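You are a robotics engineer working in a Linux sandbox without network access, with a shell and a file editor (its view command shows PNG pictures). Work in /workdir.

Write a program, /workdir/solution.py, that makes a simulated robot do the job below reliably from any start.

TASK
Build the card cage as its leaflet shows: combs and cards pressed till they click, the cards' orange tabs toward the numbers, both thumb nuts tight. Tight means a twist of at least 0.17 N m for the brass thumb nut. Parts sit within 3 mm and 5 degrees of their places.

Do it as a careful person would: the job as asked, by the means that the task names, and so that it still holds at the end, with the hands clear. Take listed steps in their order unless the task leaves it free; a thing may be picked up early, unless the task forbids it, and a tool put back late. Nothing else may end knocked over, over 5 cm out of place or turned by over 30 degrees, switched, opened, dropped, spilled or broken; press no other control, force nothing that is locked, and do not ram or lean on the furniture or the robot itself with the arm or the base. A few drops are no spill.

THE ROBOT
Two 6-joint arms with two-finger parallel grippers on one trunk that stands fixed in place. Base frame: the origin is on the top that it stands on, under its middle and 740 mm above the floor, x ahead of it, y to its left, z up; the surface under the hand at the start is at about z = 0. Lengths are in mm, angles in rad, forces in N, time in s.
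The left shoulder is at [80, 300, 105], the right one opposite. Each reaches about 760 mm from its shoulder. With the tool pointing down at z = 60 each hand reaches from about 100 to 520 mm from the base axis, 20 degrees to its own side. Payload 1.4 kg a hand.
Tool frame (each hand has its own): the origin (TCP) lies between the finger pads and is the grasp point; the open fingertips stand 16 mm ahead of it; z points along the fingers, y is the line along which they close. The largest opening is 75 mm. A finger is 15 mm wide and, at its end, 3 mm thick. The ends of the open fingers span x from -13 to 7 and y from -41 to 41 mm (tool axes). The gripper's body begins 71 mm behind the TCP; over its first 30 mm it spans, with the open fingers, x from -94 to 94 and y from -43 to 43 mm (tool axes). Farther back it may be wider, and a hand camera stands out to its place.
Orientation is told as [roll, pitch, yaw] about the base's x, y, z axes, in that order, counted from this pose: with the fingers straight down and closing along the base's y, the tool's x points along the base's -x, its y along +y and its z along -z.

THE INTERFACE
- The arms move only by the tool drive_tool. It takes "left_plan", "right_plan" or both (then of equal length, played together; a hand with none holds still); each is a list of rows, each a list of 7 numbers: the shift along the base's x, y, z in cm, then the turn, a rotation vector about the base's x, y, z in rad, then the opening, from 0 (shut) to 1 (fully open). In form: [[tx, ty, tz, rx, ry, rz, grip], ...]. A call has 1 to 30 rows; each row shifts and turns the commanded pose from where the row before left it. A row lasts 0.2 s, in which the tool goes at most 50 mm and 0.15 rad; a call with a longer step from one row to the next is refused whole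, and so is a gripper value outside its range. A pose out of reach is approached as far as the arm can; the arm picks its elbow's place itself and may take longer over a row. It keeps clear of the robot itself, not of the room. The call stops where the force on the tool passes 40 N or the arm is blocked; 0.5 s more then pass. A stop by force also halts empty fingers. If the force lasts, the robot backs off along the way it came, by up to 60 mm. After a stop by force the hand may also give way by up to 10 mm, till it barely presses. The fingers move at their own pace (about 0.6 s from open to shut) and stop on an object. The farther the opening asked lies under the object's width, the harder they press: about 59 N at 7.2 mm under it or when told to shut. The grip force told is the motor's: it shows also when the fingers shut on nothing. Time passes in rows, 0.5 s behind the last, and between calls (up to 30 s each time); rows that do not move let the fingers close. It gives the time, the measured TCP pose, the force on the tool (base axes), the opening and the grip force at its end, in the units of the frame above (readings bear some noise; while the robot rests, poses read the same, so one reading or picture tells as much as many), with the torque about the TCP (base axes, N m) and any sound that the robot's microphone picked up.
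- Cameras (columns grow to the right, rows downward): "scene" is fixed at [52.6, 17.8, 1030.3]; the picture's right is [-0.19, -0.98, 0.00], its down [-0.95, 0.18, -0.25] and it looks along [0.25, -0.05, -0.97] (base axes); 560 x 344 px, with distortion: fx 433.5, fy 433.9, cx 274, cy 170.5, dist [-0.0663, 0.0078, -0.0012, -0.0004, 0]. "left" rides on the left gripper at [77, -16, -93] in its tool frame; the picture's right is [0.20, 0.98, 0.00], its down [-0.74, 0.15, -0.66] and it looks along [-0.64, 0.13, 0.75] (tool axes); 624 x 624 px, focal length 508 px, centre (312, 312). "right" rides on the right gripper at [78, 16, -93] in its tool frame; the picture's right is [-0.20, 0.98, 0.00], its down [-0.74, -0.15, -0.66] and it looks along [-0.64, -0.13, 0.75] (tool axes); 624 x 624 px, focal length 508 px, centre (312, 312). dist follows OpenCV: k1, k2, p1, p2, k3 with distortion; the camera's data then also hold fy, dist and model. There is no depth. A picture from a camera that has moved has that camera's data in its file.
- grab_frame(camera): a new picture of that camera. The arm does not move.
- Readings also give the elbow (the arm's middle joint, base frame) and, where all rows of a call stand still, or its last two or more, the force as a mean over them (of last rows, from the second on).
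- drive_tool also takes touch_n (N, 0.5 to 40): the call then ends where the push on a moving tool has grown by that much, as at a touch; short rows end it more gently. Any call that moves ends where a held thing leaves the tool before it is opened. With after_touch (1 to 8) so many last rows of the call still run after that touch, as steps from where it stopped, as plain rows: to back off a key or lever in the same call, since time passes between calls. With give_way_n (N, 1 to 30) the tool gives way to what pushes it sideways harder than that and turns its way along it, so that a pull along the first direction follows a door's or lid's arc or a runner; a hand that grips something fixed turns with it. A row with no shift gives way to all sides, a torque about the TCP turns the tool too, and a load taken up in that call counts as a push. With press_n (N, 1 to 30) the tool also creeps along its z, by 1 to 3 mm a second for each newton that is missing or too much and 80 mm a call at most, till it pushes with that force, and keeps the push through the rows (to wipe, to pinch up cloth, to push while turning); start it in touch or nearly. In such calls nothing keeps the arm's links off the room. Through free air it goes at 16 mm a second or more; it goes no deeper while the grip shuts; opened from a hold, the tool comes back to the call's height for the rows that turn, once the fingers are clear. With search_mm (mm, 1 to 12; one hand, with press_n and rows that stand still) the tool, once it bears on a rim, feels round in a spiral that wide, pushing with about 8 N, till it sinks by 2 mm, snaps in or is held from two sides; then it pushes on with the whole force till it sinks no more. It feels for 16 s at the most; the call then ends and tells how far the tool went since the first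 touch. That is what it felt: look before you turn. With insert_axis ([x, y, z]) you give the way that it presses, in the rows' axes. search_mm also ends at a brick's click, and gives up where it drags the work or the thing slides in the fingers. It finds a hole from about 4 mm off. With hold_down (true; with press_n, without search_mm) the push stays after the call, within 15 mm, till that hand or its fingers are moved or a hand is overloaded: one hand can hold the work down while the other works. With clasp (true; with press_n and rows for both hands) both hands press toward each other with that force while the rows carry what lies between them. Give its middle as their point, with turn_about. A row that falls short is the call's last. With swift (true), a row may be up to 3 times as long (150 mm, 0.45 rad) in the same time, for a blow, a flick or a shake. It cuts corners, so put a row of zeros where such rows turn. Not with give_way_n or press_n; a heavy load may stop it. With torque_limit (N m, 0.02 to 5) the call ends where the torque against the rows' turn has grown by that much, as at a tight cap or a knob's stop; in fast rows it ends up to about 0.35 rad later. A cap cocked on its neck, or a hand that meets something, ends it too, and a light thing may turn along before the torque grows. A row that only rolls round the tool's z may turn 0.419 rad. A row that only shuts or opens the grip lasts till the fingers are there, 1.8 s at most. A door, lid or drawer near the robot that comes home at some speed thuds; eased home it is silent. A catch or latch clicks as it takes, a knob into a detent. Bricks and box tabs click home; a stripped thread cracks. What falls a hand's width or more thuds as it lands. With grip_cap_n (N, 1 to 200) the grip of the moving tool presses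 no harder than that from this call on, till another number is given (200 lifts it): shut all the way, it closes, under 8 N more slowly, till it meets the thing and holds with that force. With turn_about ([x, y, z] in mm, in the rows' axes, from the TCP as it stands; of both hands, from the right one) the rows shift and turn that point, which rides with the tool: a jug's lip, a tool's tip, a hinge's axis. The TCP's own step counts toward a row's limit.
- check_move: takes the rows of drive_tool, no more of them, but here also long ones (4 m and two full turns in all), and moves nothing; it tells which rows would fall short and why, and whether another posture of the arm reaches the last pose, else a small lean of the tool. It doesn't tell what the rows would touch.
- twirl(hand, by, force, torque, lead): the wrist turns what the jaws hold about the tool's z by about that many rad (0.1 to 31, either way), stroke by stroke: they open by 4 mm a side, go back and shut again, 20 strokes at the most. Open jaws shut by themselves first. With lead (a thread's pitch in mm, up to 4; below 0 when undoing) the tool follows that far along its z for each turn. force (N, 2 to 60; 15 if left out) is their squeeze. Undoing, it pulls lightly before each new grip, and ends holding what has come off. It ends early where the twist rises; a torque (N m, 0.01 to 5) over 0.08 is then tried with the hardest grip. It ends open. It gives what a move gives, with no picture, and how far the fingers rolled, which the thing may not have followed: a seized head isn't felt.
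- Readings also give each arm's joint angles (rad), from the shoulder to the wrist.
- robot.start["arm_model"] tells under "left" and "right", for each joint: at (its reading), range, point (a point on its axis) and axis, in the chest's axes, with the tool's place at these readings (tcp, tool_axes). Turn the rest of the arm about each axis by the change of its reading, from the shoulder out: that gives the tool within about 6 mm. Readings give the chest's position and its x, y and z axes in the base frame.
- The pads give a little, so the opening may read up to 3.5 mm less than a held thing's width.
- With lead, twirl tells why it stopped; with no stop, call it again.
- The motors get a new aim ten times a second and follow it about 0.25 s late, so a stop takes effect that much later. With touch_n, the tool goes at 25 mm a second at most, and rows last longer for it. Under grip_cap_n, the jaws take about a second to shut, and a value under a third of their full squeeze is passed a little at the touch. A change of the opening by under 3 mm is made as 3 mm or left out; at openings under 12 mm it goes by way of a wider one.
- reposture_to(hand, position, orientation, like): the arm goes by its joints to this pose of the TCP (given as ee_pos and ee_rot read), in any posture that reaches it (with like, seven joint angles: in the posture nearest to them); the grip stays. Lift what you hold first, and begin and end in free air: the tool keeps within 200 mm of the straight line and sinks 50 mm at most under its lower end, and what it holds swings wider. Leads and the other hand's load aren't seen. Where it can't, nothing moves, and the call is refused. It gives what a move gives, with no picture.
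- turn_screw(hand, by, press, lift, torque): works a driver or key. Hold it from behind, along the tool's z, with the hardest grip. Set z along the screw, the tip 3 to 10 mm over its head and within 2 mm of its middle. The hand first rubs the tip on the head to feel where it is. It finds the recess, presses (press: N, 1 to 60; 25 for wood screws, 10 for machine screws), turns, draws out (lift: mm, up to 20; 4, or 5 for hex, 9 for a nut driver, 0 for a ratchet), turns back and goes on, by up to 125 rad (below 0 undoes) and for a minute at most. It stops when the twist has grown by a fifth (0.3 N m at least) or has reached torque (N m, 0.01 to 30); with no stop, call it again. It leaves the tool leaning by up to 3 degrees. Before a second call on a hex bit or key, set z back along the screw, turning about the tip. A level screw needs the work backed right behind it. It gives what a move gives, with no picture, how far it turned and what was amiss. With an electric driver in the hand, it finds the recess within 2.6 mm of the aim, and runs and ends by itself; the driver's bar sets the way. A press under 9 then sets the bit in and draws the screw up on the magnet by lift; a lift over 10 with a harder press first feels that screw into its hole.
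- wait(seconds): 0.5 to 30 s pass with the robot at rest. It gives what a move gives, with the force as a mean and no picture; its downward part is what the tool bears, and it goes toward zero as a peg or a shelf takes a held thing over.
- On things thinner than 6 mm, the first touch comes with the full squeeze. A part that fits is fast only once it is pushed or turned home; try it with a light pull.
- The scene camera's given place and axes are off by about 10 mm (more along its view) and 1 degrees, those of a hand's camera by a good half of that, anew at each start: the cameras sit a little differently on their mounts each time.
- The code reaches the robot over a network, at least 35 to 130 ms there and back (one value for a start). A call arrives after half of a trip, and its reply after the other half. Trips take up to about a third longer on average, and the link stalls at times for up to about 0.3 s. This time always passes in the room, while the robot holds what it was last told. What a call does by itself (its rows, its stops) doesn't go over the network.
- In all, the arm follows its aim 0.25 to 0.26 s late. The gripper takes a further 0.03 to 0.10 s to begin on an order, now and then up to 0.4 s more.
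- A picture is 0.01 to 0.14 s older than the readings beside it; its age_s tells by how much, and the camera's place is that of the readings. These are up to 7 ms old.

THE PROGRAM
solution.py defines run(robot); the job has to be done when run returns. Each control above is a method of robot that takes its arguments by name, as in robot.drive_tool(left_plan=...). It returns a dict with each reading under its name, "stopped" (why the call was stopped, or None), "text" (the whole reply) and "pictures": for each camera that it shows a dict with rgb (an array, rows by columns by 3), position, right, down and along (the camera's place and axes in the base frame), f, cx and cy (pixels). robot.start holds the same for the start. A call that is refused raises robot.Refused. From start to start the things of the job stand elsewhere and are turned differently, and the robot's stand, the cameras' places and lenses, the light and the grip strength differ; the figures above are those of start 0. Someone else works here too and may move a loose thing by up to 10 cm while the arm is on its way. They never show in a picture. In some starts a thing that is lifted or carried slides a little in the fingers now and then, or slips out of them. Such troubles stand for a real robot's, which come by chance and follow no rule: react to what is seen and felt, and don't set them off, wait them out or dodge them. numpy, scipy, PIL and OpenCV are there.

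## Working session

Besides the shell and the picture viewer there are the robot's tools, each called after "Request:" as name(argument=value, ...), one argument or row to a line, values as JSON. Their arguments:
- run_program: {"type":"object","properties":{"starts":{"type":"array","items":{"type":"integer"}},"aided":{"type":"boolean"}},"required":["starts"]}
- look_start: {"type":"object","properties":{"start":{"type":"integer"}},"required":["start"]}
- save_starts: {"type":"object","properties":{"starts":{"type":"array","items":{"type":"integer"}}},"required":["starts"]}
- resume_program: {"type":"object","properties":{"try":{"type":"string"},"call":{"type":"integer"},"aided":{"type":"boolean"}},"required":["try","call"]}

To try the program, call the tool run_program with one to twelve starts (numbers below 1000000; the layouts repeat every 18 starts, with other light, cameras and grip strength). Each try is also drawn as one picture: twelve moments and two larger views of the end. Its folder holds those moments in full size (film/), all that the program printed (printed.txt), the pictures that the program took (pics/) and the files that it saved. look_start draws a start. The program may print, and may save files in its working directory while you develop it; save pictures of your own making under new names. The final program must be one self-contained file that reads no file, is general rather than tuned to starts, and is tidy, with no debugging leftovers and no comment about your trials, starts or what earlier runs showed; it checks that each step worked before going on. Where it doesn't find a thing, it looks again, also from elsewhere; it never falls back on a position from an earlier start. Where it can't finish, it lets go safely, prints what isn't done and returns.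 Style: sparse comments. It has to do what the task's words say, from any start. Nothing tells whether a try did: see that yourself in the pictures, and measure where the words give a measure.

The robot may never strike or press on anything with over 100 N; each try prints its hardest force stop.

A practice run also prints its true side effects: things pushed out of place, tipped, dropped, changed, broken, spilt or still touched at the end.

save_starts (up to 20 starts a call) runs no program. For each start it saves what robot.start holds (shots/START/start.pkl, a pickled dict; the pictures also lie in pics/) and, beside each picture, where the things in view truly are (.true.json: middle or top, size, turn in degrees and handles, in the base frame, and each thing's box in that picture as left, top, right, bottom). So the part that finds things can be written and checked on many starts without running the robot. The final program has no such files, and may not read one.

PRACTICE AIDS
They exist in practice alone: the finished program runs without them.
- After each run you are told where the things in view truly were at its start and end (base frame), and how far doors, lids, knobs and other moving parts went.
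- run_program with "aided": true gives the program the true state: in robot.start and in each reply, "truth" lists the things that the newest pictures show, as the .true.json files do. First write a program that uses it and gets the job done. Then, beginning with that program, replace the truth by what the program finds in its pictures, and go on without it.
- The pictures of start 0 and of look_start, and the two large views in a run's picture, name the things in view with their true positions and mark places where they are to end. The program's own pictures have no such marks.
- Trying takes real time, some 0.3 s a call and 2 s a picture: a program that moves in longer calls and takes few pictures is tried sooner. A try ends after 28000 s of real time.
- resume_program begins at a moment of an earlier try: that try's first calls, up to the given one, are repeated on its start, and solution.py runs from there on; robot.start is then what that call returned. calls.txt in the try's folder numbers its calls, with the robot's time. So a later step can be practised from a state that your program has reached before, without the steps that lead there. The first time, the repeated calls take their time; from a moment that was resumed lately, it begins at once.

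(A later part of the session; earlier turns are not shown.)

View /workdir/tmp/m0.png

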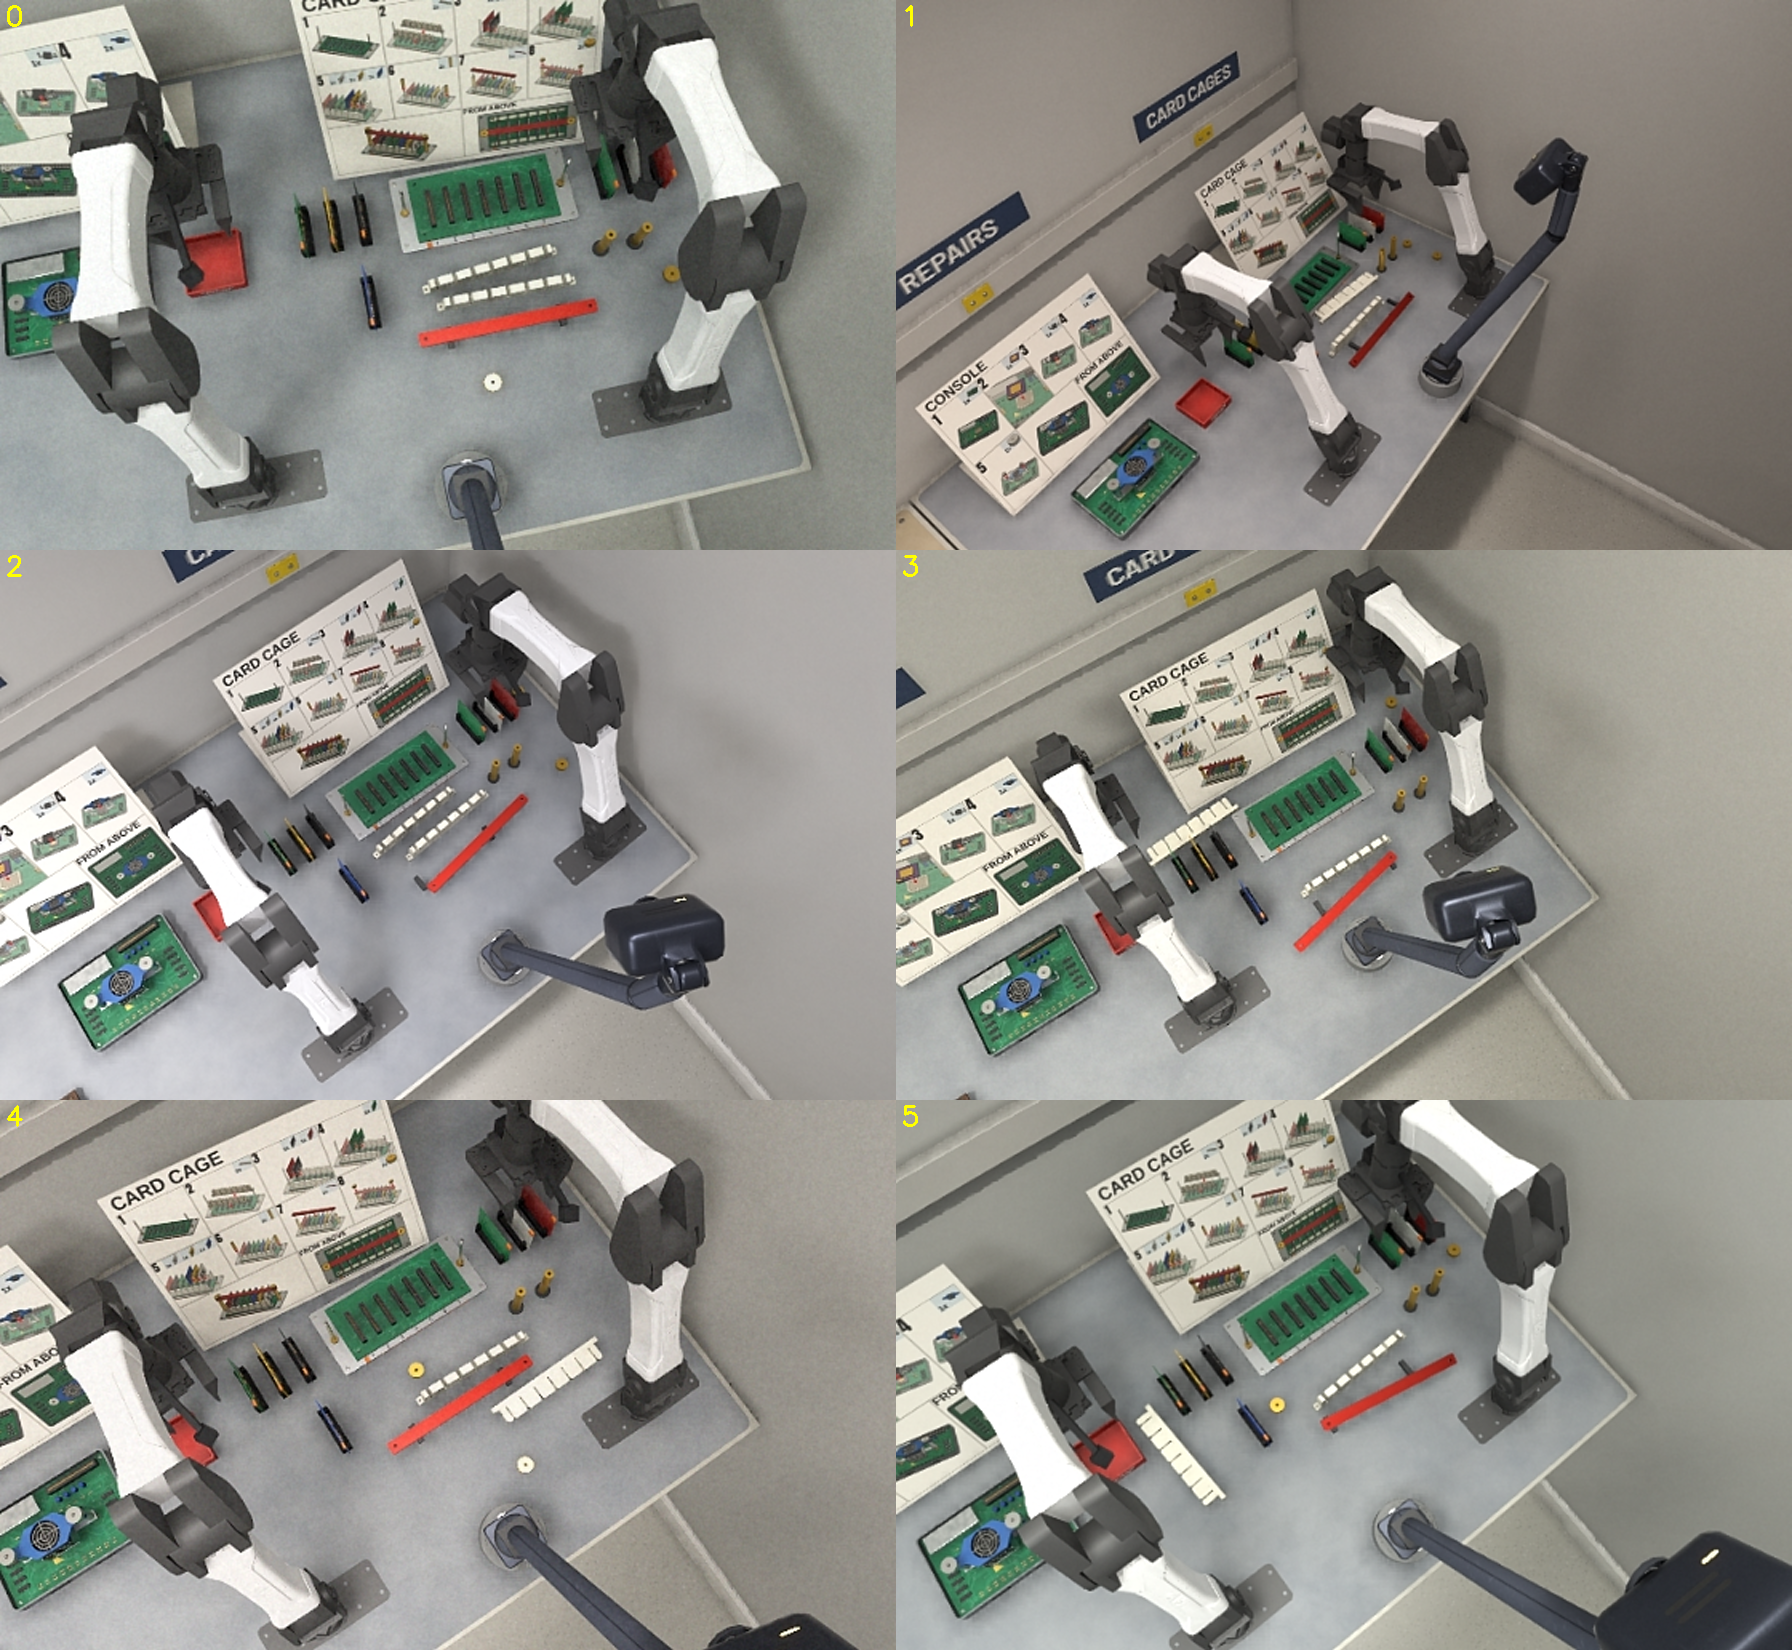

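View /workdir/tmp/m1.png

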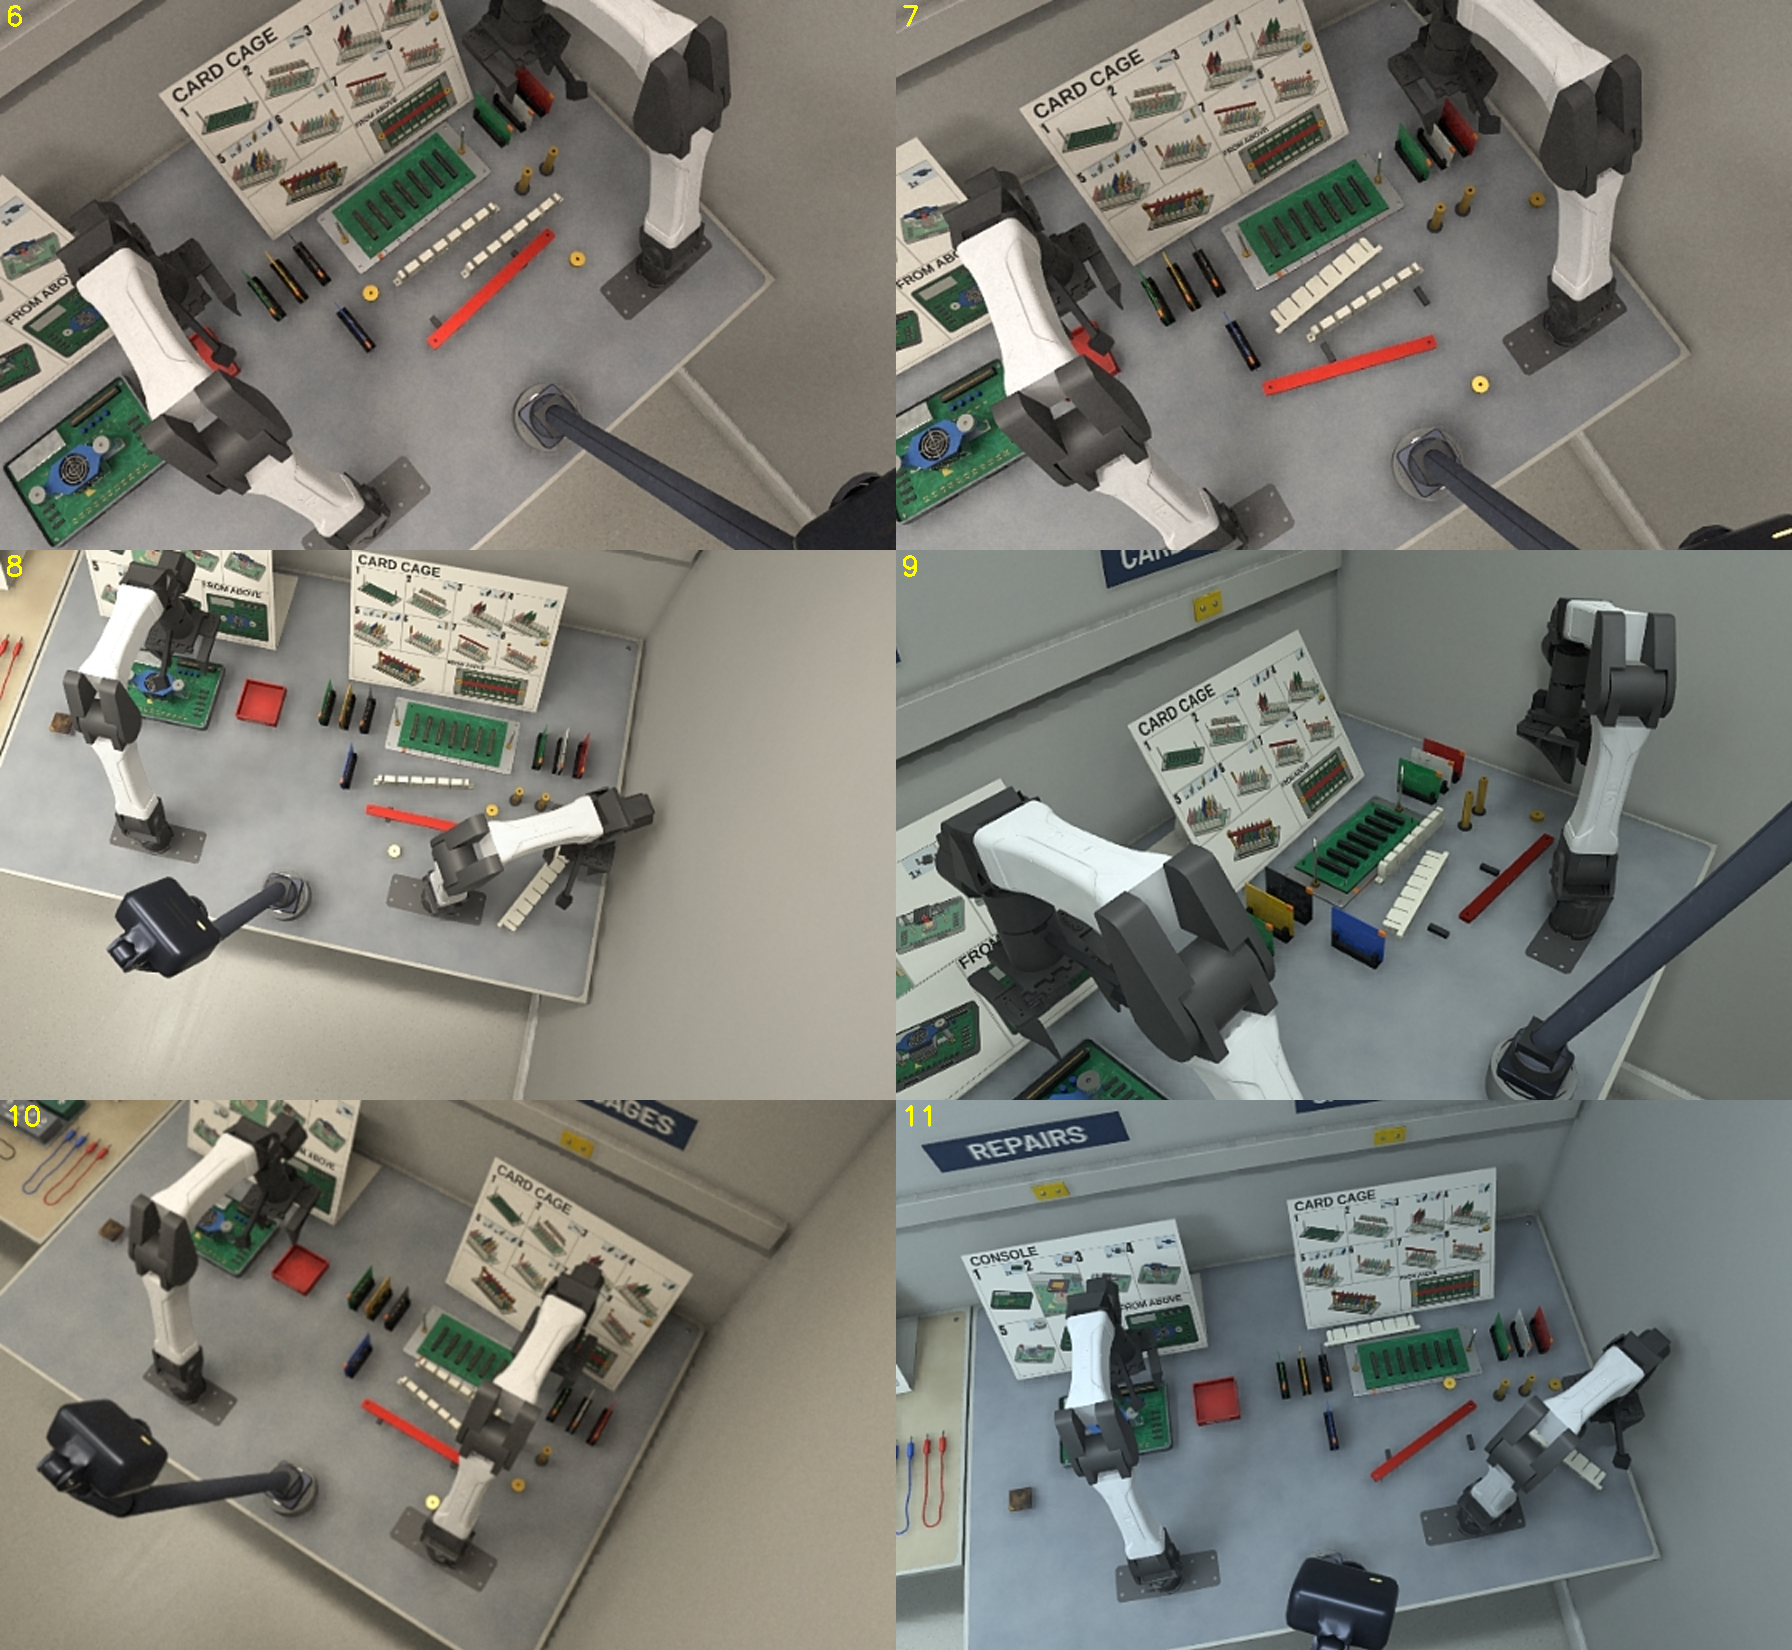

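View /workdir/tmp/m2.png

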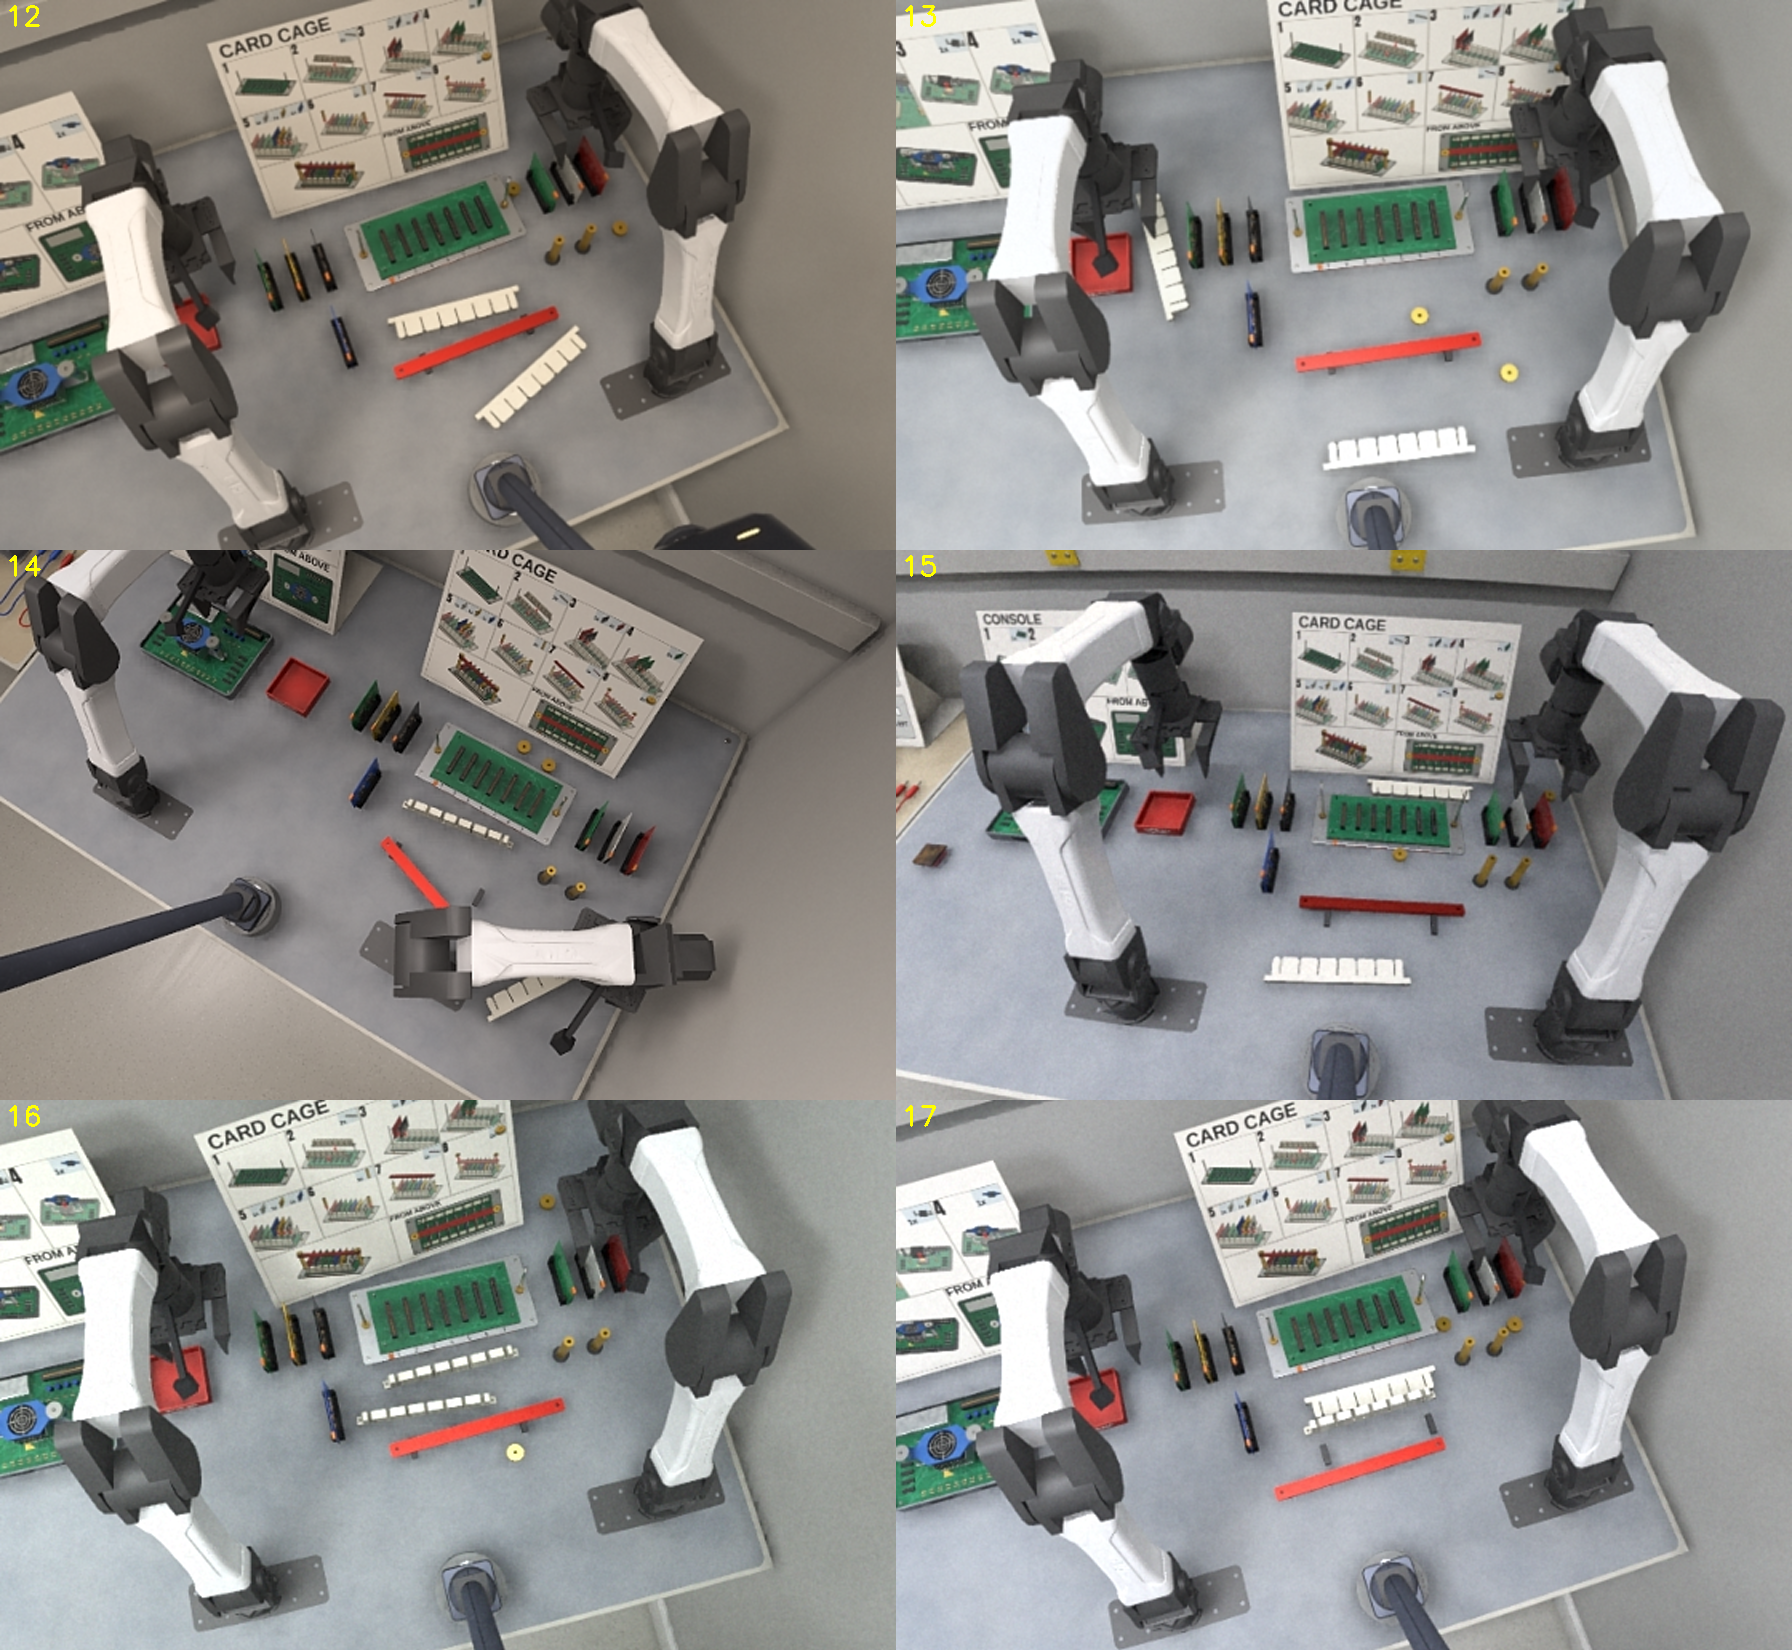

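```bash
cd /workdir; python3 -c "
import json
for i in range(18):
    seen={}
    for c in ('scene','left','right'):
        for t in json.load(open(f'shots/{i}/pics/000_{c}.true.json'))['things']:
            seen[(t['name'],tuple(t['centre']))]=t
    print('==',i, json.load(open(f'shots/{i}/pics/000_scene.json'))['position'])
    s=''
    for k,t in sorted(seen.items()):
        if t['name'] in ('cooling fan',): continue
        s+=f\"{t['name'].split()[0][:4]}{[int(v) for v in t['centre']]}y{t['yaw']:.0f}\"+(f\"t{t['tilt']}\" if t['tilt']>1 else '')+' '
    print(s.replace(', ',','))
"
```

```text
== 0 [52.6, 17.8, 1030.3]
bras[137,-63,7]y86 bras[240,-363,7]y34 guid[262,-112,18]y-90 guid[302,-95,18]y-85 lock[217,-104,13]y-90 memo[418,-301,37]y-90 memo[418,169,37]y-90 port[418,-346,37]y-90 powe[418,-391,37]y-90 proc[418,79,37]y-90 scra[398,315,11]y-90 soun[418,124,37]y-90 spac[303,-325,38]y-90 spac[303,-270,38]y-90 vide[288,89,37]y-90 
== 1 [-367.1, 884.4, 1331.5]
bras[204,-340,7]y138 bras[294,-333,7]y126 guid[241,-15,18]y-92 guid[322,-83,6]y81t90 leaf[619,-167,133]y-91 lock[188,-48,8]y-90t28 memo[418,-251,37]y-90 memo[418,219,37]y-90 port[418,-296,37]y-90 powe[418,-341,37]y-90 scra[398,365,11]y-90 soun[418,174,37]y-90 spac[303,-275,38]y-90 spac[303,-220,38]y-90 stee[374,524,76]y-90 
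== 2 [-92.4, 231.4, 1322.9]
bras[237,-348,7]y-36 bras[425,-387,7]y-102 guid[275,-80,18]y-86 guid[319,-31,18]y-86 lock[208,-105,12]y-83t3 memo[418,-251,37]y-90 memo[418,219,37]y-90 port[418,-296,37]y-90 powe[418,-341,37]y-90 proc[418,129,37]y-90 scra[398,365,11]y-90 soun[418,174,37]y-90 spac[303,-275,38]y-90 spac[303,-220,38]y-90 stee[374,524,76]y-90 vide[288,139,37]y-90 
== 3 [-184.9, 216.9, 1339.0]
bras[411,-350,7]y-140 guid[155,-57,18]y-90 guid[395,163,6]y93t90 leaf[527,-60,133]y-90 lock[96,-16,12]y-79t17 memo[318,-251,37]y-90 memo[318,219,37]y-90 port[318,-296,37]y-90 powe[318,-341,37]y-90 proc[318,129,37]y-90 scra[298,365,11]y-90 soun[318,174,37]y-90 spac[203,-275,38]y-90 spac[203,-220,38]y-90 stee[274,524,76]y-90 vide[188,139,37]y-90 
== 4 [53.7, 95.4, 1041.4]
bras[78,-80,7]y-83 bras[300,-20,7]y102 guid[167,-191,6]y-88t90 guid[253,-100,18]y-91 lock[214,-50,13]y-90 memo[418,-251,37]y-90 memo[418,219,37]y-90 port[418,-296,37]y-90 powe[418,-341,37]y-90 proc[418,129,37]y-90 scra[398,365,11]y-90 soun[418,174,37]y-90 spac[303,-275,38]y-90 spac[303,-220,38]y-90 stee[374,524,76]y-90 vide[288,139,37]y-90 
== 5 [40.0, 134.8, 999.6]
bras[296,38,7]y-67 bras[340,-409,7]y-46 guid[260,-116,18]y-86 guid[325,223,6]y-175t90 lock[197,-133,12]y-99t19 memo[418,-301,37]y-90 memo[418,169,37]y-90 port[418,-346,37]y-90 powe[418,-391,37]y-90 proc[418,79,37]y-90 scra[398,315,11]y-90 soun[418,124,37]y-90 spac[303,-325,38]y-90 spac[303,-270,38]y-90 stee[374,474,76]y-90 vide[288,89,37]y-90 
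== 6 [88.9, 128.0, 1007.3]
bras[153,-205,7]y100 bras[320,86,7]y-90 guid[250,-151,18]y-90 guid[306,-59,18]y-92 lock[204,-69,13]y-86 memo[418,-251,37]y-90 memo[418,219,37]y-90 port[418,-296,37]y-90 powe[418,-341,37]y-90 proc[418,129,37]y-90 scra[398,365,11]y-90 soun[418,174,37]y-90 spac[303,-275,38]y-90 spac[303,-220,38]y-90 stee[374,524,76]y-90 vide[288,139,37]y-90 
== 7 [24.2, 123.5, 976.6]
bras[54,-131,7]y43 bras[251,-386,7]y95 guid[250,-55,18]y-88 guid[311,-17,6]y99t90 lock[180,17,4]y-106 memo[418,-251,37]y-90 memo[418,219,37]y-90 port[418,-296,37]y-90 powe[418,-341,37]y-90 proc[418,129,37]y-90 scra[398,365,11]y-90 soun[418,174,37]y-90 spac[303,-275,38]y-90 spac[303,-220,38]y-90 stee[374,524,76]y-90 vide[288,139,37]y-90 
== 8 [-131.6, -315.9, 1449.5]
bras[139,-194,7]y-84 bras[268,-375,7]y-102 guid[121,-495,6]y-27t90 guid[295,-221,18]y-80 lock[214,-250,13]y-90 memo[418,-451,37]y-90 memo[418,19,37]y-90 port[418,-496,37]y-90 powe[418,-541,37]y-90 proc[418,-71,37]y-90 soun[418,-26,37]y-90 spac[303,-475,38]y-90 spac[303,-420,38]y-90 stee[374,324,76]y-90 vide[288,-61,37]y-90 
== 9 [-78.6, 511.7, 749.6]
bras[208,-515,7]y57 guid[284,-219,6]y100t90 guid[344,-306,18]y-90 heat[374,380,47]y-90 lock[182,-342,4]y-96 memo[418,-451,37]y-90 memo[418,19,37]y-90 port[418,-496,37]y-90 powe[418,-541,37]y-90 proc[418,-71,37]y-90 soun[418,-26,37]y-90 spac[303,-475,38]y-90 spac[303,-420,38]y-90 stee[374,324,76]y-90 vide[288,-61,37]y-90 
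== 10 [-104.0, -370.7, 1319.5]
bras[121,-239,7]y-49 bras[234,-360,7]y48 guid[278,-155,18]y-101 guid[339,-167,18]y-94 lock[218,-152,13]y-90 memo[418,-351,37]y-90 memo[418,119,37]y-90 port[418,-396,37]y-90 powe[418,-441,37]y-90 proc[418,29,37]y-90 scra[398,265,11]y-90 soun[418,74,37]y-90 spac[303,-375,38]y-90 stee[374,424,76]y-90 vide[288,39,37]y-90 
== 11 [-188.9, -22.3, 1374.4]
bras[302,-540,7]y-19 bras[347,-322,7]y-134t7 guid[162,-511,6]y36t90 guid[501,-186,6]y91t90 lock[235,-244,10]y-63t3 memo[418,-451,37]y-90 memo[418,19,37]y-90 port[418,-496,37]y-90 powe[418,-541,37]y-90 proc[418,-71,37]y-90 soun[418,-26,37]y-90 spac[303,-475,38]y-90 spac[303,-420,38]y-90 stee[374,324,76]y-90 vide[288,-61,37]y-90 
== 12 [-40.4, 117.2, 1014.3]
bras[308,-344,7]y155 bras[439,-209,7]y-86t8 guid[131,-109,6]y-70t90 guid[271,-38,6]y-96t90 lock[214,-50,13]y-90 memo[418,-251,37]y-90 memo[418,219,37]y-90 port[418,-296,37]y-90 powe[418,-341,37]y-90 proc[418,129,37]y-90 scra[398,365,11]y-90 soun[418,174,37]y-90 spac[303,-275,38]y-90 spac[303,-220,38]y-90 stee[374,524,76]y-90 vide[288,139,37]y-90 
== 13 [27.4, 41.9, 998.1]
bras[171,-217,7]y-165 bras[268,-101,7]y-74 guid[85,-46,6]y90t90 guid[409,272,6]y12t90 lock[219,-49,13]y-88 memo[418,-251,37]y-90 memo[418,219,37]y-90 port[418,-296,37]y-90 powe[418,-341,37]y-90 proc[418,129,37]y-90 scra[398,365,11]y-90 soun[418,174,37]y-90 spac[303,-275,38]y-90 spac[303,-220,38]y-90 stee[374,524,76]y-90 vide[288,139,37]y-90 
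== 14 [52.8, -360.8, 1059.1]
bras[493,-330,7]y-81 bras[503,-273,7]y-92 guid[138,-497,6]y145t90 guid[311,-238,18]y-82 lock[176,-267,9]y-109t2 memo[418,-451,37]y-90 memo[418,19,37]y-90 port[418,-496,37]y-90 powe[418,-541,37]y-90 proc[418,-71,37]y-90 soun[418,-26,37]y-90 spac[303,-475,38]y-90 spac[303,-420,38]y-90 stee[374,324,76]y-90 vide[288,-61,37]y-90 
== 15 [-75.7, 7.1, 626.9]
bras[341,-81,7]y151 bras[508,-384,7]y60 guid[127,12,6]y94t90 guid[500,-124,6]y-90t90 lock[237,-51,10]y-88t9 memo[418,-251,37]y-90 memo[418,219,37]y-90 open[388,580,42]y-90 port[418,-296,37]y-90 powe[418,-341,37]y-90 proc[418,129,37]y-90 scra[398,365,11]y-90 soun[418,174,37]y-90 spac[303,-275,38]y-90 spac[303,-220,38]y-90 vide[288,139,37]y-90 
== 16 [69.7, 23.2, 1020.3]
bras[172,-111,7]y-124 bras[555,-268,7]y-12 guid[265,2,18]y-94 guid[319,-49,18]y-89 lock[221,-66,13]y-88 memo[418,-251,37]y-90 memo[418,219,37]y-90 port[418,-296,37]y-90 powe[418,-341,37]y-90 proc[418,129,37]y-90 scra[398,365,11]y-90 soun[418,174,37]y-90 spac[303,-275,38]y-90 spac[303,-220,38]y-90 stee[374,524,76]y-90 vide[288,139,37]y-90 
== 17 [-10.7, 65.1, 975.7]
bras[331,-320,7]y175 bras[365,-209,7]y113t8 guid[258,-50,18]y-90 guid[287,-63,6]y-92t90 lock[178,-10,4]y-89 memo[418,-251,37]y-90 memo[418,219,37]y-90 port[418,-296,37]y-90 powe[418,-341,37]y-90 proc[418,129,37]y-90 scra[398,365,11]y-90 soun[418,174,37]y-90 spac[303,-275,38]y-90 spac[303,-220,38]y-90 stee[374,524,76]y-90 vide[288,139,37]y-90 
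```

```bash
cd /workdir; cat > solution.py <<'EOF'
import numpy as np, pickle
from scipy.spatial.transform import Rotation as Rot
R0 = np.diag([-1.,1,-1])
def rpy(r): return Rot.from_euler('xyz', r).as_matrix() @ R0
class A:
    def __init__(s, robot, side):
        s.r=robot; s.side=side; s.last=robot.start
        s.p=np.array(s.last[side+'_ee_pos']); s.R=rpy(s.last[side+'_ee_rot']); s.g=1.
    def go(s,p,r=None,g=None,step=30):
        p=np.array(p,float); R=s.R if r is None else rpy(r)
        if g is not None: s.g=g
        d=p-s.p; w=Rot.from_matrix(R@s.R.T).as_rotvec()
        n=int(max(1,np.ceil(np.linalg.norm(d)/step),np.ceil(np.linalg.norm(w)/0.12)))
        rows=[list(d/n/10)+list(w/n)+[s.g]]*n+[[0]*6+[s.g]]
        o=s.r.drive_tool(**{s.side+'_plan':rows}); s.last=o
        s.p=p; s.R=R
        print(s.side,'cmd',p,r,'->',o[s.side+'_ee_pos'],o[s.side+'_ee_rot'],o[s.side+'_contact_force'],o['stopped'],list(o.get('pictures',{})))
        return o
def run(robot):
    a=A(robot,'right'); b=A(robot,'left'); log=[]
    def snap(x):
        o=robot.grab_frame(camera=x.side); log.append((x.side,x.last,o)); return o
    o=a.go([397,-298,250],[0,0,0]); print(o['text'])
    o=snap(a); print(o['text'], o.keys())
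    for p,r in [([450,-180,300],[0,-0.3,0.2]),([520,-180,260],[0,-0.3,0.2]),([520,-100,260],[0,-0.3,0.4]),([520,-20,260],[0,-0.3,0.4]),([500,-180,180],[0,-0.2,0.2]),([500,-50,180],[0,-0.2,0.4]),
                ([400,-110,220],[0,0.5,0.2]),([400,-180,130],[0,0.4,0.2]),([400,-50,130],[0,0.4,0.2]),([330,-110,130],[0,0,0.2]),([350,-200,110],[0,0,0.2]),([350,-30,110],[0,0,0.2]),
                ([260,-110,150],[0,0.5,0.2]),([230,-160,90],[0,0.,0.2]),([250,-300,130],[0,0.,0.2]),([400,-300,200],[0,0.,0.])]:
        a.go(p,r); snap(a)
    for p,r in [([400,250,180],[0,0,0]),([380,140,130],[0,0,-0.2]),([400,200,130],[0,0,-1.2]),([290,170,110],[0,0,-1.2]),([290,250,200],[0,0,0])]:
        b.go(p,r); snap(b)
    pickle.dump(log,open('log.pkl','wb'))
EOF
```

```text
(no output)
```

Request:
run_program(
  starts=[0],
  aided=true,
)

```text
start 0: the program ran to its end; ended at 34 s after 44 calls; force stops 4, the hardest at 51 N; side effects: none; picture: runs/002_start0/film.png
truly, at the start (base frame, mm): spacer pillar middle [303.0, -270.0, 38.0], turned -90.0 degrees; spacer pillar middle [303.0, -325.0, 38.0], turned -90.0 degrees; locking bar middle [217.0, -104.0, 13.0], turned -90.0 degrees; guide comb middle [302.0, -95.0, 18.0], turned -85.0 degrees; guide comb middle [262.0, -112.0, 18.0], turned -90.0 degrees; power card middle [418.0, -391.0, 37.0], turned -90.0 degrees; processor card middle [418.0, 79.0, 37.0], turned -90.0 degrees; memory card middle [418.0, 169.0, 37.0], turned -90.0 degrees; memory card middle [418.0, -301.0, 37.0], turned -90.0 degrees; video card middle [288.0, 89.0, 37.0], turned -90.0 degrees; sound card middle [418.0, 124.0, 37.0], turned -90.0 degrees; port card middle [418.0, -346.0, 37.0], turned -90.0 degrees;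 brass thumb nut middle [240.0, -363.0, 7.0], turned 34.0 degrees; brass thumb nut middle [137.0, -63.0, 7.0], turned 86.0 degrees; scrap tray middle [398.0, 315.0, 11.0], turned -90.0 degrees; cooling fan middle [374.0, 530.0, 62.0], turned -90.0 degrees
truly, at the end (base frame, mm): spacer pillar middle [303.0, -270.0, 38.0], turned -90.0 degrees; locking bar middle [217.0, -104.0, 13.0], turned -90.0 degrees; guide comb middle [302.0, -95.0, 18.0], turned -85.0 degrees; guide comb middle [262.0, -112.0, 18.0], turned -90.0 degrees; processor card middle [418.0, 79.0, 37.0], turned -90.0 degrees; memory card middle [418.0, 169.0, 37.0], turned -90.0 degrees; memory card middle [419.0, -301.0, 37.0], turned -90.0 degrees; video card middle [288.0, 89.0, 37.0], turned -90.0 degrees; sound card middle [418.0, 124.0, 37.0], turned -90.0 degrees; brass thumb nut middle [137.0, -63.0, 7.0], turned 86.0 degrees; leaflet middle [597.0, -104.0, 133.0], turned -90.0 degrees; scrap tray middle [398.0, 315.0, 11.0], turned -90.0 degrees; steel thumb nut middle [374.0, 474.0, 76.0], turned -90.0 degrees; cooling fan middle [374.0, 530.0, 62.0], turned -90.0 degrees; heat sink middle [374.0, 530.0, 47.0], turned -90.0 degrees; open console middle [388.0, 530.0, 42.0], turned -90.0 degrees
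, 0.246] [2.1, 1.5, 1.0] None []
right cmd [ 400. -110.  220.] [0, 0.5, 0.2] -> [441.2, -198.3, 103.8] [-0.03, 0.029, 0.183] [2.6, 0.6, 0.4] None []
right cmd [ 400. -180.  130.] [0, 0.4, 0.2] -> [441.7, -251.2, 26.2] [0.023, -0.089, 0.147] [-0.9, 17.4, 28.4] None []
right cmd [400. -50. 130.] [0, 0.4, 0.2] -> [445.3, -227.4, 43.4] [-0.442, 0.009, 0.3] [4.1, -27.6, 22.4] None []
right cmd [ 330. -110.  130.] [0, 0, 0.2] -> [444.9, -237.4, 49.4] [-0.496, 0.033, 0.323] [-0.8, -2.0, 3.2] stopped in row 1 (right hand): the arm was blocked (hand on something outside); the commanded pose is now the measured one []
right cmd [ 350. -200.  110.] [0, 0, 0.2] -> [441.2, -247.6, 31.6] [-0.108, -0.028, 0.248] [1.7, 1.1, 14.2] stopped in row 5 (right hand): the force on the tool passed its limit at 43 N (the readings are from after the stop); the commanded pose is now the measured one []
right cmd [350. -30. 110.] [0, 0, 0.2] -> [443.4, -220.3, 65.6] [-0.637, 0.207, 0.384] [2.0, 0.3, 0.6] stopped in row 7 (right hand): the force on the tool passed its limit at 51 N (the readings are from after the stop); the commanded pose is now the measured one []
right cmd [ 260. -110.  150.] [0, 0.5, 0.2] -> [433.3, -225.1, 64.4] [-0.593, 0.229, 0.37] [3.0, 2.4, 2.1] None []
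right cmd [ 230. -160.   90.] [0, 0.0, 0.2] -> [422.8, -236.7, 53.2] [-0.606, -0.016, 0.384] [-0.5, -0.7, 0.2] stopped in row 4 (right hand): the force on the tool passed its limit at 49 N (the readings are from after the stop); the commanded pose is now the measured one []
right cmd [ 250. -300.  130.] [0, 0.0, 0.2] -> [422.8, -262.2, 59.9] [-0.19, -0.12, 0.286] [-1.5, 0.0, -0.2] stopped in row 6 (right hand): the force on the tool passed its limit at 50 N (the readings are from after the stop); the commanded pose is now the measured one []
right cmd [ 400. -300.  200.] [0, 0.0, 0.0] -> [516.6, -270.5, 102.6] [-0.256, -0.101, 0.201] [0.4, 0.1, -0.3] None []
left cmd [400. 250. 180.] [0, 0, 0] -> [398.8, 273.3, 154.6] [-0.007, -0.011, -0.005] [-1.9, 0.3, -1.0] None []
left cmd [380. 140. 130.] [0, 0, -0.2] -> [376.5, 163.3, 105.8] [-0.007, -0.009, -0.206] [0.5, 0.9, -0.3] None []
left cmd [400. 200. 130.] [0, 0, -1.2] -> [397.5, 223.1, 103.9] [-0.007, -0.003, -1.196] [1.6, -0.9, 0.5] None []
left cmd [290. 170. 110.] [0, 0, -1.2] -> [290.0, 192.7, 84.4] [-0.009, -0.005, -1.203] [1.5, -1.5, 0.4] None []
left cmd [290. 250. 200.] [0, 0, 0] -> [288.2, 272.4, 172.3] [-0.007, -0.01, -0.004] [0.2, 0.4, -0.4] None []
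```

```bash
cd /workdir; ls runs/002_start0 runs/002_start0/pics | head -30; head -c 5000 runs/002_start0/printed.txt; echo; head -c 2500 runs/002_start0/calls.txt
```

```text
runs/002_start0:
calls.txt
film
film.png
log.pkl
pics
printed.txt
solution.py

runs/002_start0/pics:
000_left.json
000_left.png
000_right.json
000_right.png
000_scene.json
000_scene.png
002_right.json
002_right.png
004_right.json
004_right.png
006_right.json
006_right.png
009_right.json
009_right.png
011_right.json
011_right.png
013_right.json
013_right.png
015_right.json
015_right.png
right cmd [ 397. -298.  250.] [0, 0, 0] -> [396.5, -297.9, 153.5] [0.005, 0.0, -0.007] [-2.0, 0.1, -2.1] None []
time: 1.3
left_ee_pos: [398.6, 296.8, 133.3]
left_ee_rot: [-0.005, -0.002, 0.002]
left_contact_force: [-0.5, -0.4, 0.1]
left_wrist_torque: [0.0, -0.01, -0.01]
left_grip_width: 75.0
left_gripper_force: 0.1
left_joint angles: [0.005, 0.435, 0.0, 1.26, 1.443, 1.566, 0.007]
left_elbow: [191.1, 298.8, 344.0]
right_ee_pos: [396.5, -297.9, 153.5]
right_ee_rot: [0.005, 0.0, -0.007]
right_contact_force: [-2.0, 0.1, -2.1]
right_wrist_torque: [-0.01, -0.03, 0.0]
right_grip_width: 75.0
right_gripper_force: 0.0
right_joint angles: [0.003, 0.443, 0.0, 1.166, 1.531, 1.566, 0.009]
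right_elbow: [192.9, -299.8, 343.1]
right hand out of reach, approached as far as the arm can: row 1 (row 1: joint 4 at its end (1 is at the shoulder); short by 7.0 mm and 0.0 rad)
right joints allow a turn about the tool's z of: [2.094, -2.094]
chest position: [-0.2, -0.0, 105.1]
chest axes: [[1.0, 0.0, 0.0], [0.0, 1.0, 0.0], [0.0, 0.0, 1.0]]
taken dict_keys(['stopped', 'text', 'taken', 'truth', 'pictures'])
right cmd [ 450. -180.  300.] [0, -0.3, 0.2] -> [446.0, -179.0, 204.1] [0.009, -0.295, 0.202] [-2.4, -0.2, -1.9] None []
right cmd [ 520. -180.  260.] [0, -0.3, 0.2] -> [498.7, -181.6, 171.3] [0.002, -0.286, 0.19] [3.6, 1.4, 1.2] None []
right cmd [ 520. -100.  260.] [0, -0.3, 0.4] -> [500.4, -163.0, 169.5] [0.005, -0.309, 0.236] [-1.6, -0.7, -0.6] None []
right cmd [520. -20. 260.] [0, -0.3, 0.4] -> [497.8, -144.7, 169.3] [0.005, -0.316, 0.246] [-0.5, -0.2, 0.2] None []
right cmd [ 500. -180.  180.] [0, -0.2, 0.2] -> [476.5, -303.8, 86.5] [-0.014, -0.213, 0.039] [0.2, 0.6, -0.3] None []
right cmd [500. -50. 180.] [0, -0.2, 0.4] -> [479.5, -176.2, 89.9] [-0.005, -0.22, 0.246] [2.1, 1.5, 1.0] None []
right cmd [ 400. -110.  220.] [0, 0.5, 0.2] -> [441.2, -198.3, 103.8] [-0.03, 0.029, 0.183] [2.6, 0.6, 0.4] None []
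right cmd [ 400. -180.  130.] [0, 0.4, 0.2] -> [441.7, -251.2, 26.2] [0.023, -0.089, 0.147] [-0.9, 17.4, 28.4] None []
right cmd [400. -50. 130.] [0, 0.4, 0.2] -> [445.3, -227.4, 43.4] [-0.442, 0.009, 0.3] [4.1, -27.6, 22.4] None []
right cmd [ 330. -110.  130.] [0, 0, 0.2] -> [444.9, -237.4, 49.4] [-0.496, 0.033, 0.323] [-0.8, -2.0, 3.2] stopped in row 1 (right hand): the arm was blocked (hand on something outside); the commanded pose is now the measured one []
right cmd [ 350. -200.  110.] [0, 0, 0.2] -> [441.2, -247.6, 31.6] [-0.108, -0.028, 0.248] [1.7, 1.1, 14.2] stopped in row 5 (right hand): the force on the tool passed its limit at 43 N (the readings are from after the stop); the commanded pose is now the measured one []
right cmd [350. -30. 110.] [0, 0, 0.2] -> [443.4, -220.3, 65.6] [-0.637, 0.207, 0.384] [2.0, 0.3, 0.6] stopped in row 7 (right hand): the force on the tool passed its limit at 51 N (the readings are from after the stop); the commanded pose is now the measured one []
right cmd [ 260. -110.  150.] [0, 0.5, 0.2] -> [433.3, -225.1, 64.4] [-0.593, 0.229, 0.37] [3.0, 2.4, 2.1] None []
right cmd [ 230. -160.   90.] [0, 0.0, 0.2] -> [422.8, -236.7, 53.2] [-0.606, -0.016, 0.384] [-0.5, -0.7, 0.2] stopped in row 4 (right hand): the force on the tool passed its limit at 49 N (the readings are from after the stop); the commanded pose is now the measured one []
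right cmd [ 250. -300.  130.] [0, 0.0, 0.2] -> [422.8, -262.2, 59.9] [-0.19, -0.12, 0.286] [-1.5, 0.0, -0.2] stopped in row 6 (right hand): the force on the tool passed its limit at 50 N (the readings are from after the stop); the commanded pose is now the measured one []
right cmd [ 400. -300.  200.] [0, 0.0, 0.0] -> [516.6, -270.5, 102.6] [-0.256, -0.101, 0.201] [0.4, 0.1, -0.3] None []
left cmd [400. 250. 180.] [0, 0, 0] -> [398.8, 273.3, 154.6] [-0.007, -0.011, -0.005] [-1.9, 0.3, -1.0] None []
left cmd [380. 140. 130.] [0, 0, -0.2] -> [376.5, 163.3, 105.8] [-0.007, -0.009, -0.206] [0.5, 0.9, -0.3] None []
left cmd [400. 200. 130.] [0, 0, -1.2] -> [397.5, 223.1, 103.9] [-0.007, -0.003, -1.196] [1.6, -0.9, 0.5] None []
left cmd [290. 170. 110.] [0, 0, -1.2] -> [290.0, 192.7, 84.4] [-0.009, -0.005, -1.203] [1.5, -1.5, 0.4] None []
left cmd [290. 250. 200.] [0, 0, 0] -> [288.2, 272.4, 172.3] [-0.007, -0.01, -0.004] [0.2, 0.4, -0.4] None []

1 1.3 s drive_tool
2 1.3 s grab_frame
3 3.1 s drive_tool
4 3.1 s grab_frame
5 4.3 s drive_tool
6 4.3 s grab_frame
7 5.2 s drive_tool
8 5.2 s grab_frame
9 6.0 s drive_tool
10 6.0 s grab_frame
11 8.0 s drive_tool
12 8.0 s grab_frame
13 9.8 s drive_tool
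14 9.9 s grab_frame
15 11.1 s drive_tool
16 11.2 s grab_frame
17 12.7 s drive_tool
18 12.8 s grab_frame
19 14.8 s drive_tool
20 14.8 s grab_frame
21 15.5 s drive_tool
22 15.5 s grab_frame
23 17.1 s drive_tool
24 17.1 s grab_frame
25 19.0 s drive_tool
26 19.0 s grab_frame
27 19.8 s drive_tool
28 19.8 s grab_frame
29 21.1 s drive_tool
30 21.1 s grab_frame
31 22.7 s drive_tool
32 22.8 s grab_frame
33 24.1 s drive_tool
34 24.2 s grab_frame
35 25.1 s drive_tool
36 25.2 s grab_frame
37 26.9 s drive_tool
38 27.0 s grab_frame
39 29.5 s drive_tool
40 29.6 s grab_frame
41 31.1 s drive_tool
42 31.2 s grab_frame
43 34.0 s drive_tool
44 34.0 s grab_frame
```

```bash
cd /workdir; ls runs/002_start0/pics/*.png | xargs -n1 basename | tr '\n' ' '; python3 -c "
import cv2, numpy as np
P='runs/002_start0/pics/'
ims=[cv2.rotate(cv2.imread(P+n+'.png'),cv2.ROTATE_180) for n in ['004_right','006_right','009_right','011_right']]
cv2.imwrite('tmp/a.png',cv2.resize(np.vstack([np.hstack(ims[:2]),np.hstack(ims[2:])]),None,fx=1.4,fy=1.4,interpolation=cv2.INTER_CUBIC))
"
```

```text
000_left.png 000_right.png 000_scene.png 002_right.png 004_right.png 006_right.png 009_right.png 011_right.png 013_right.png 015_right.png 018_right.png 020_right.png 022_right.png 024_right.png 027_right.png 029_right.png 031_right.png 033_right.png 036_right.png 038_right.png 040_left.png 042_left.png 045_left.png 047_left.png 049_left.png 
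```

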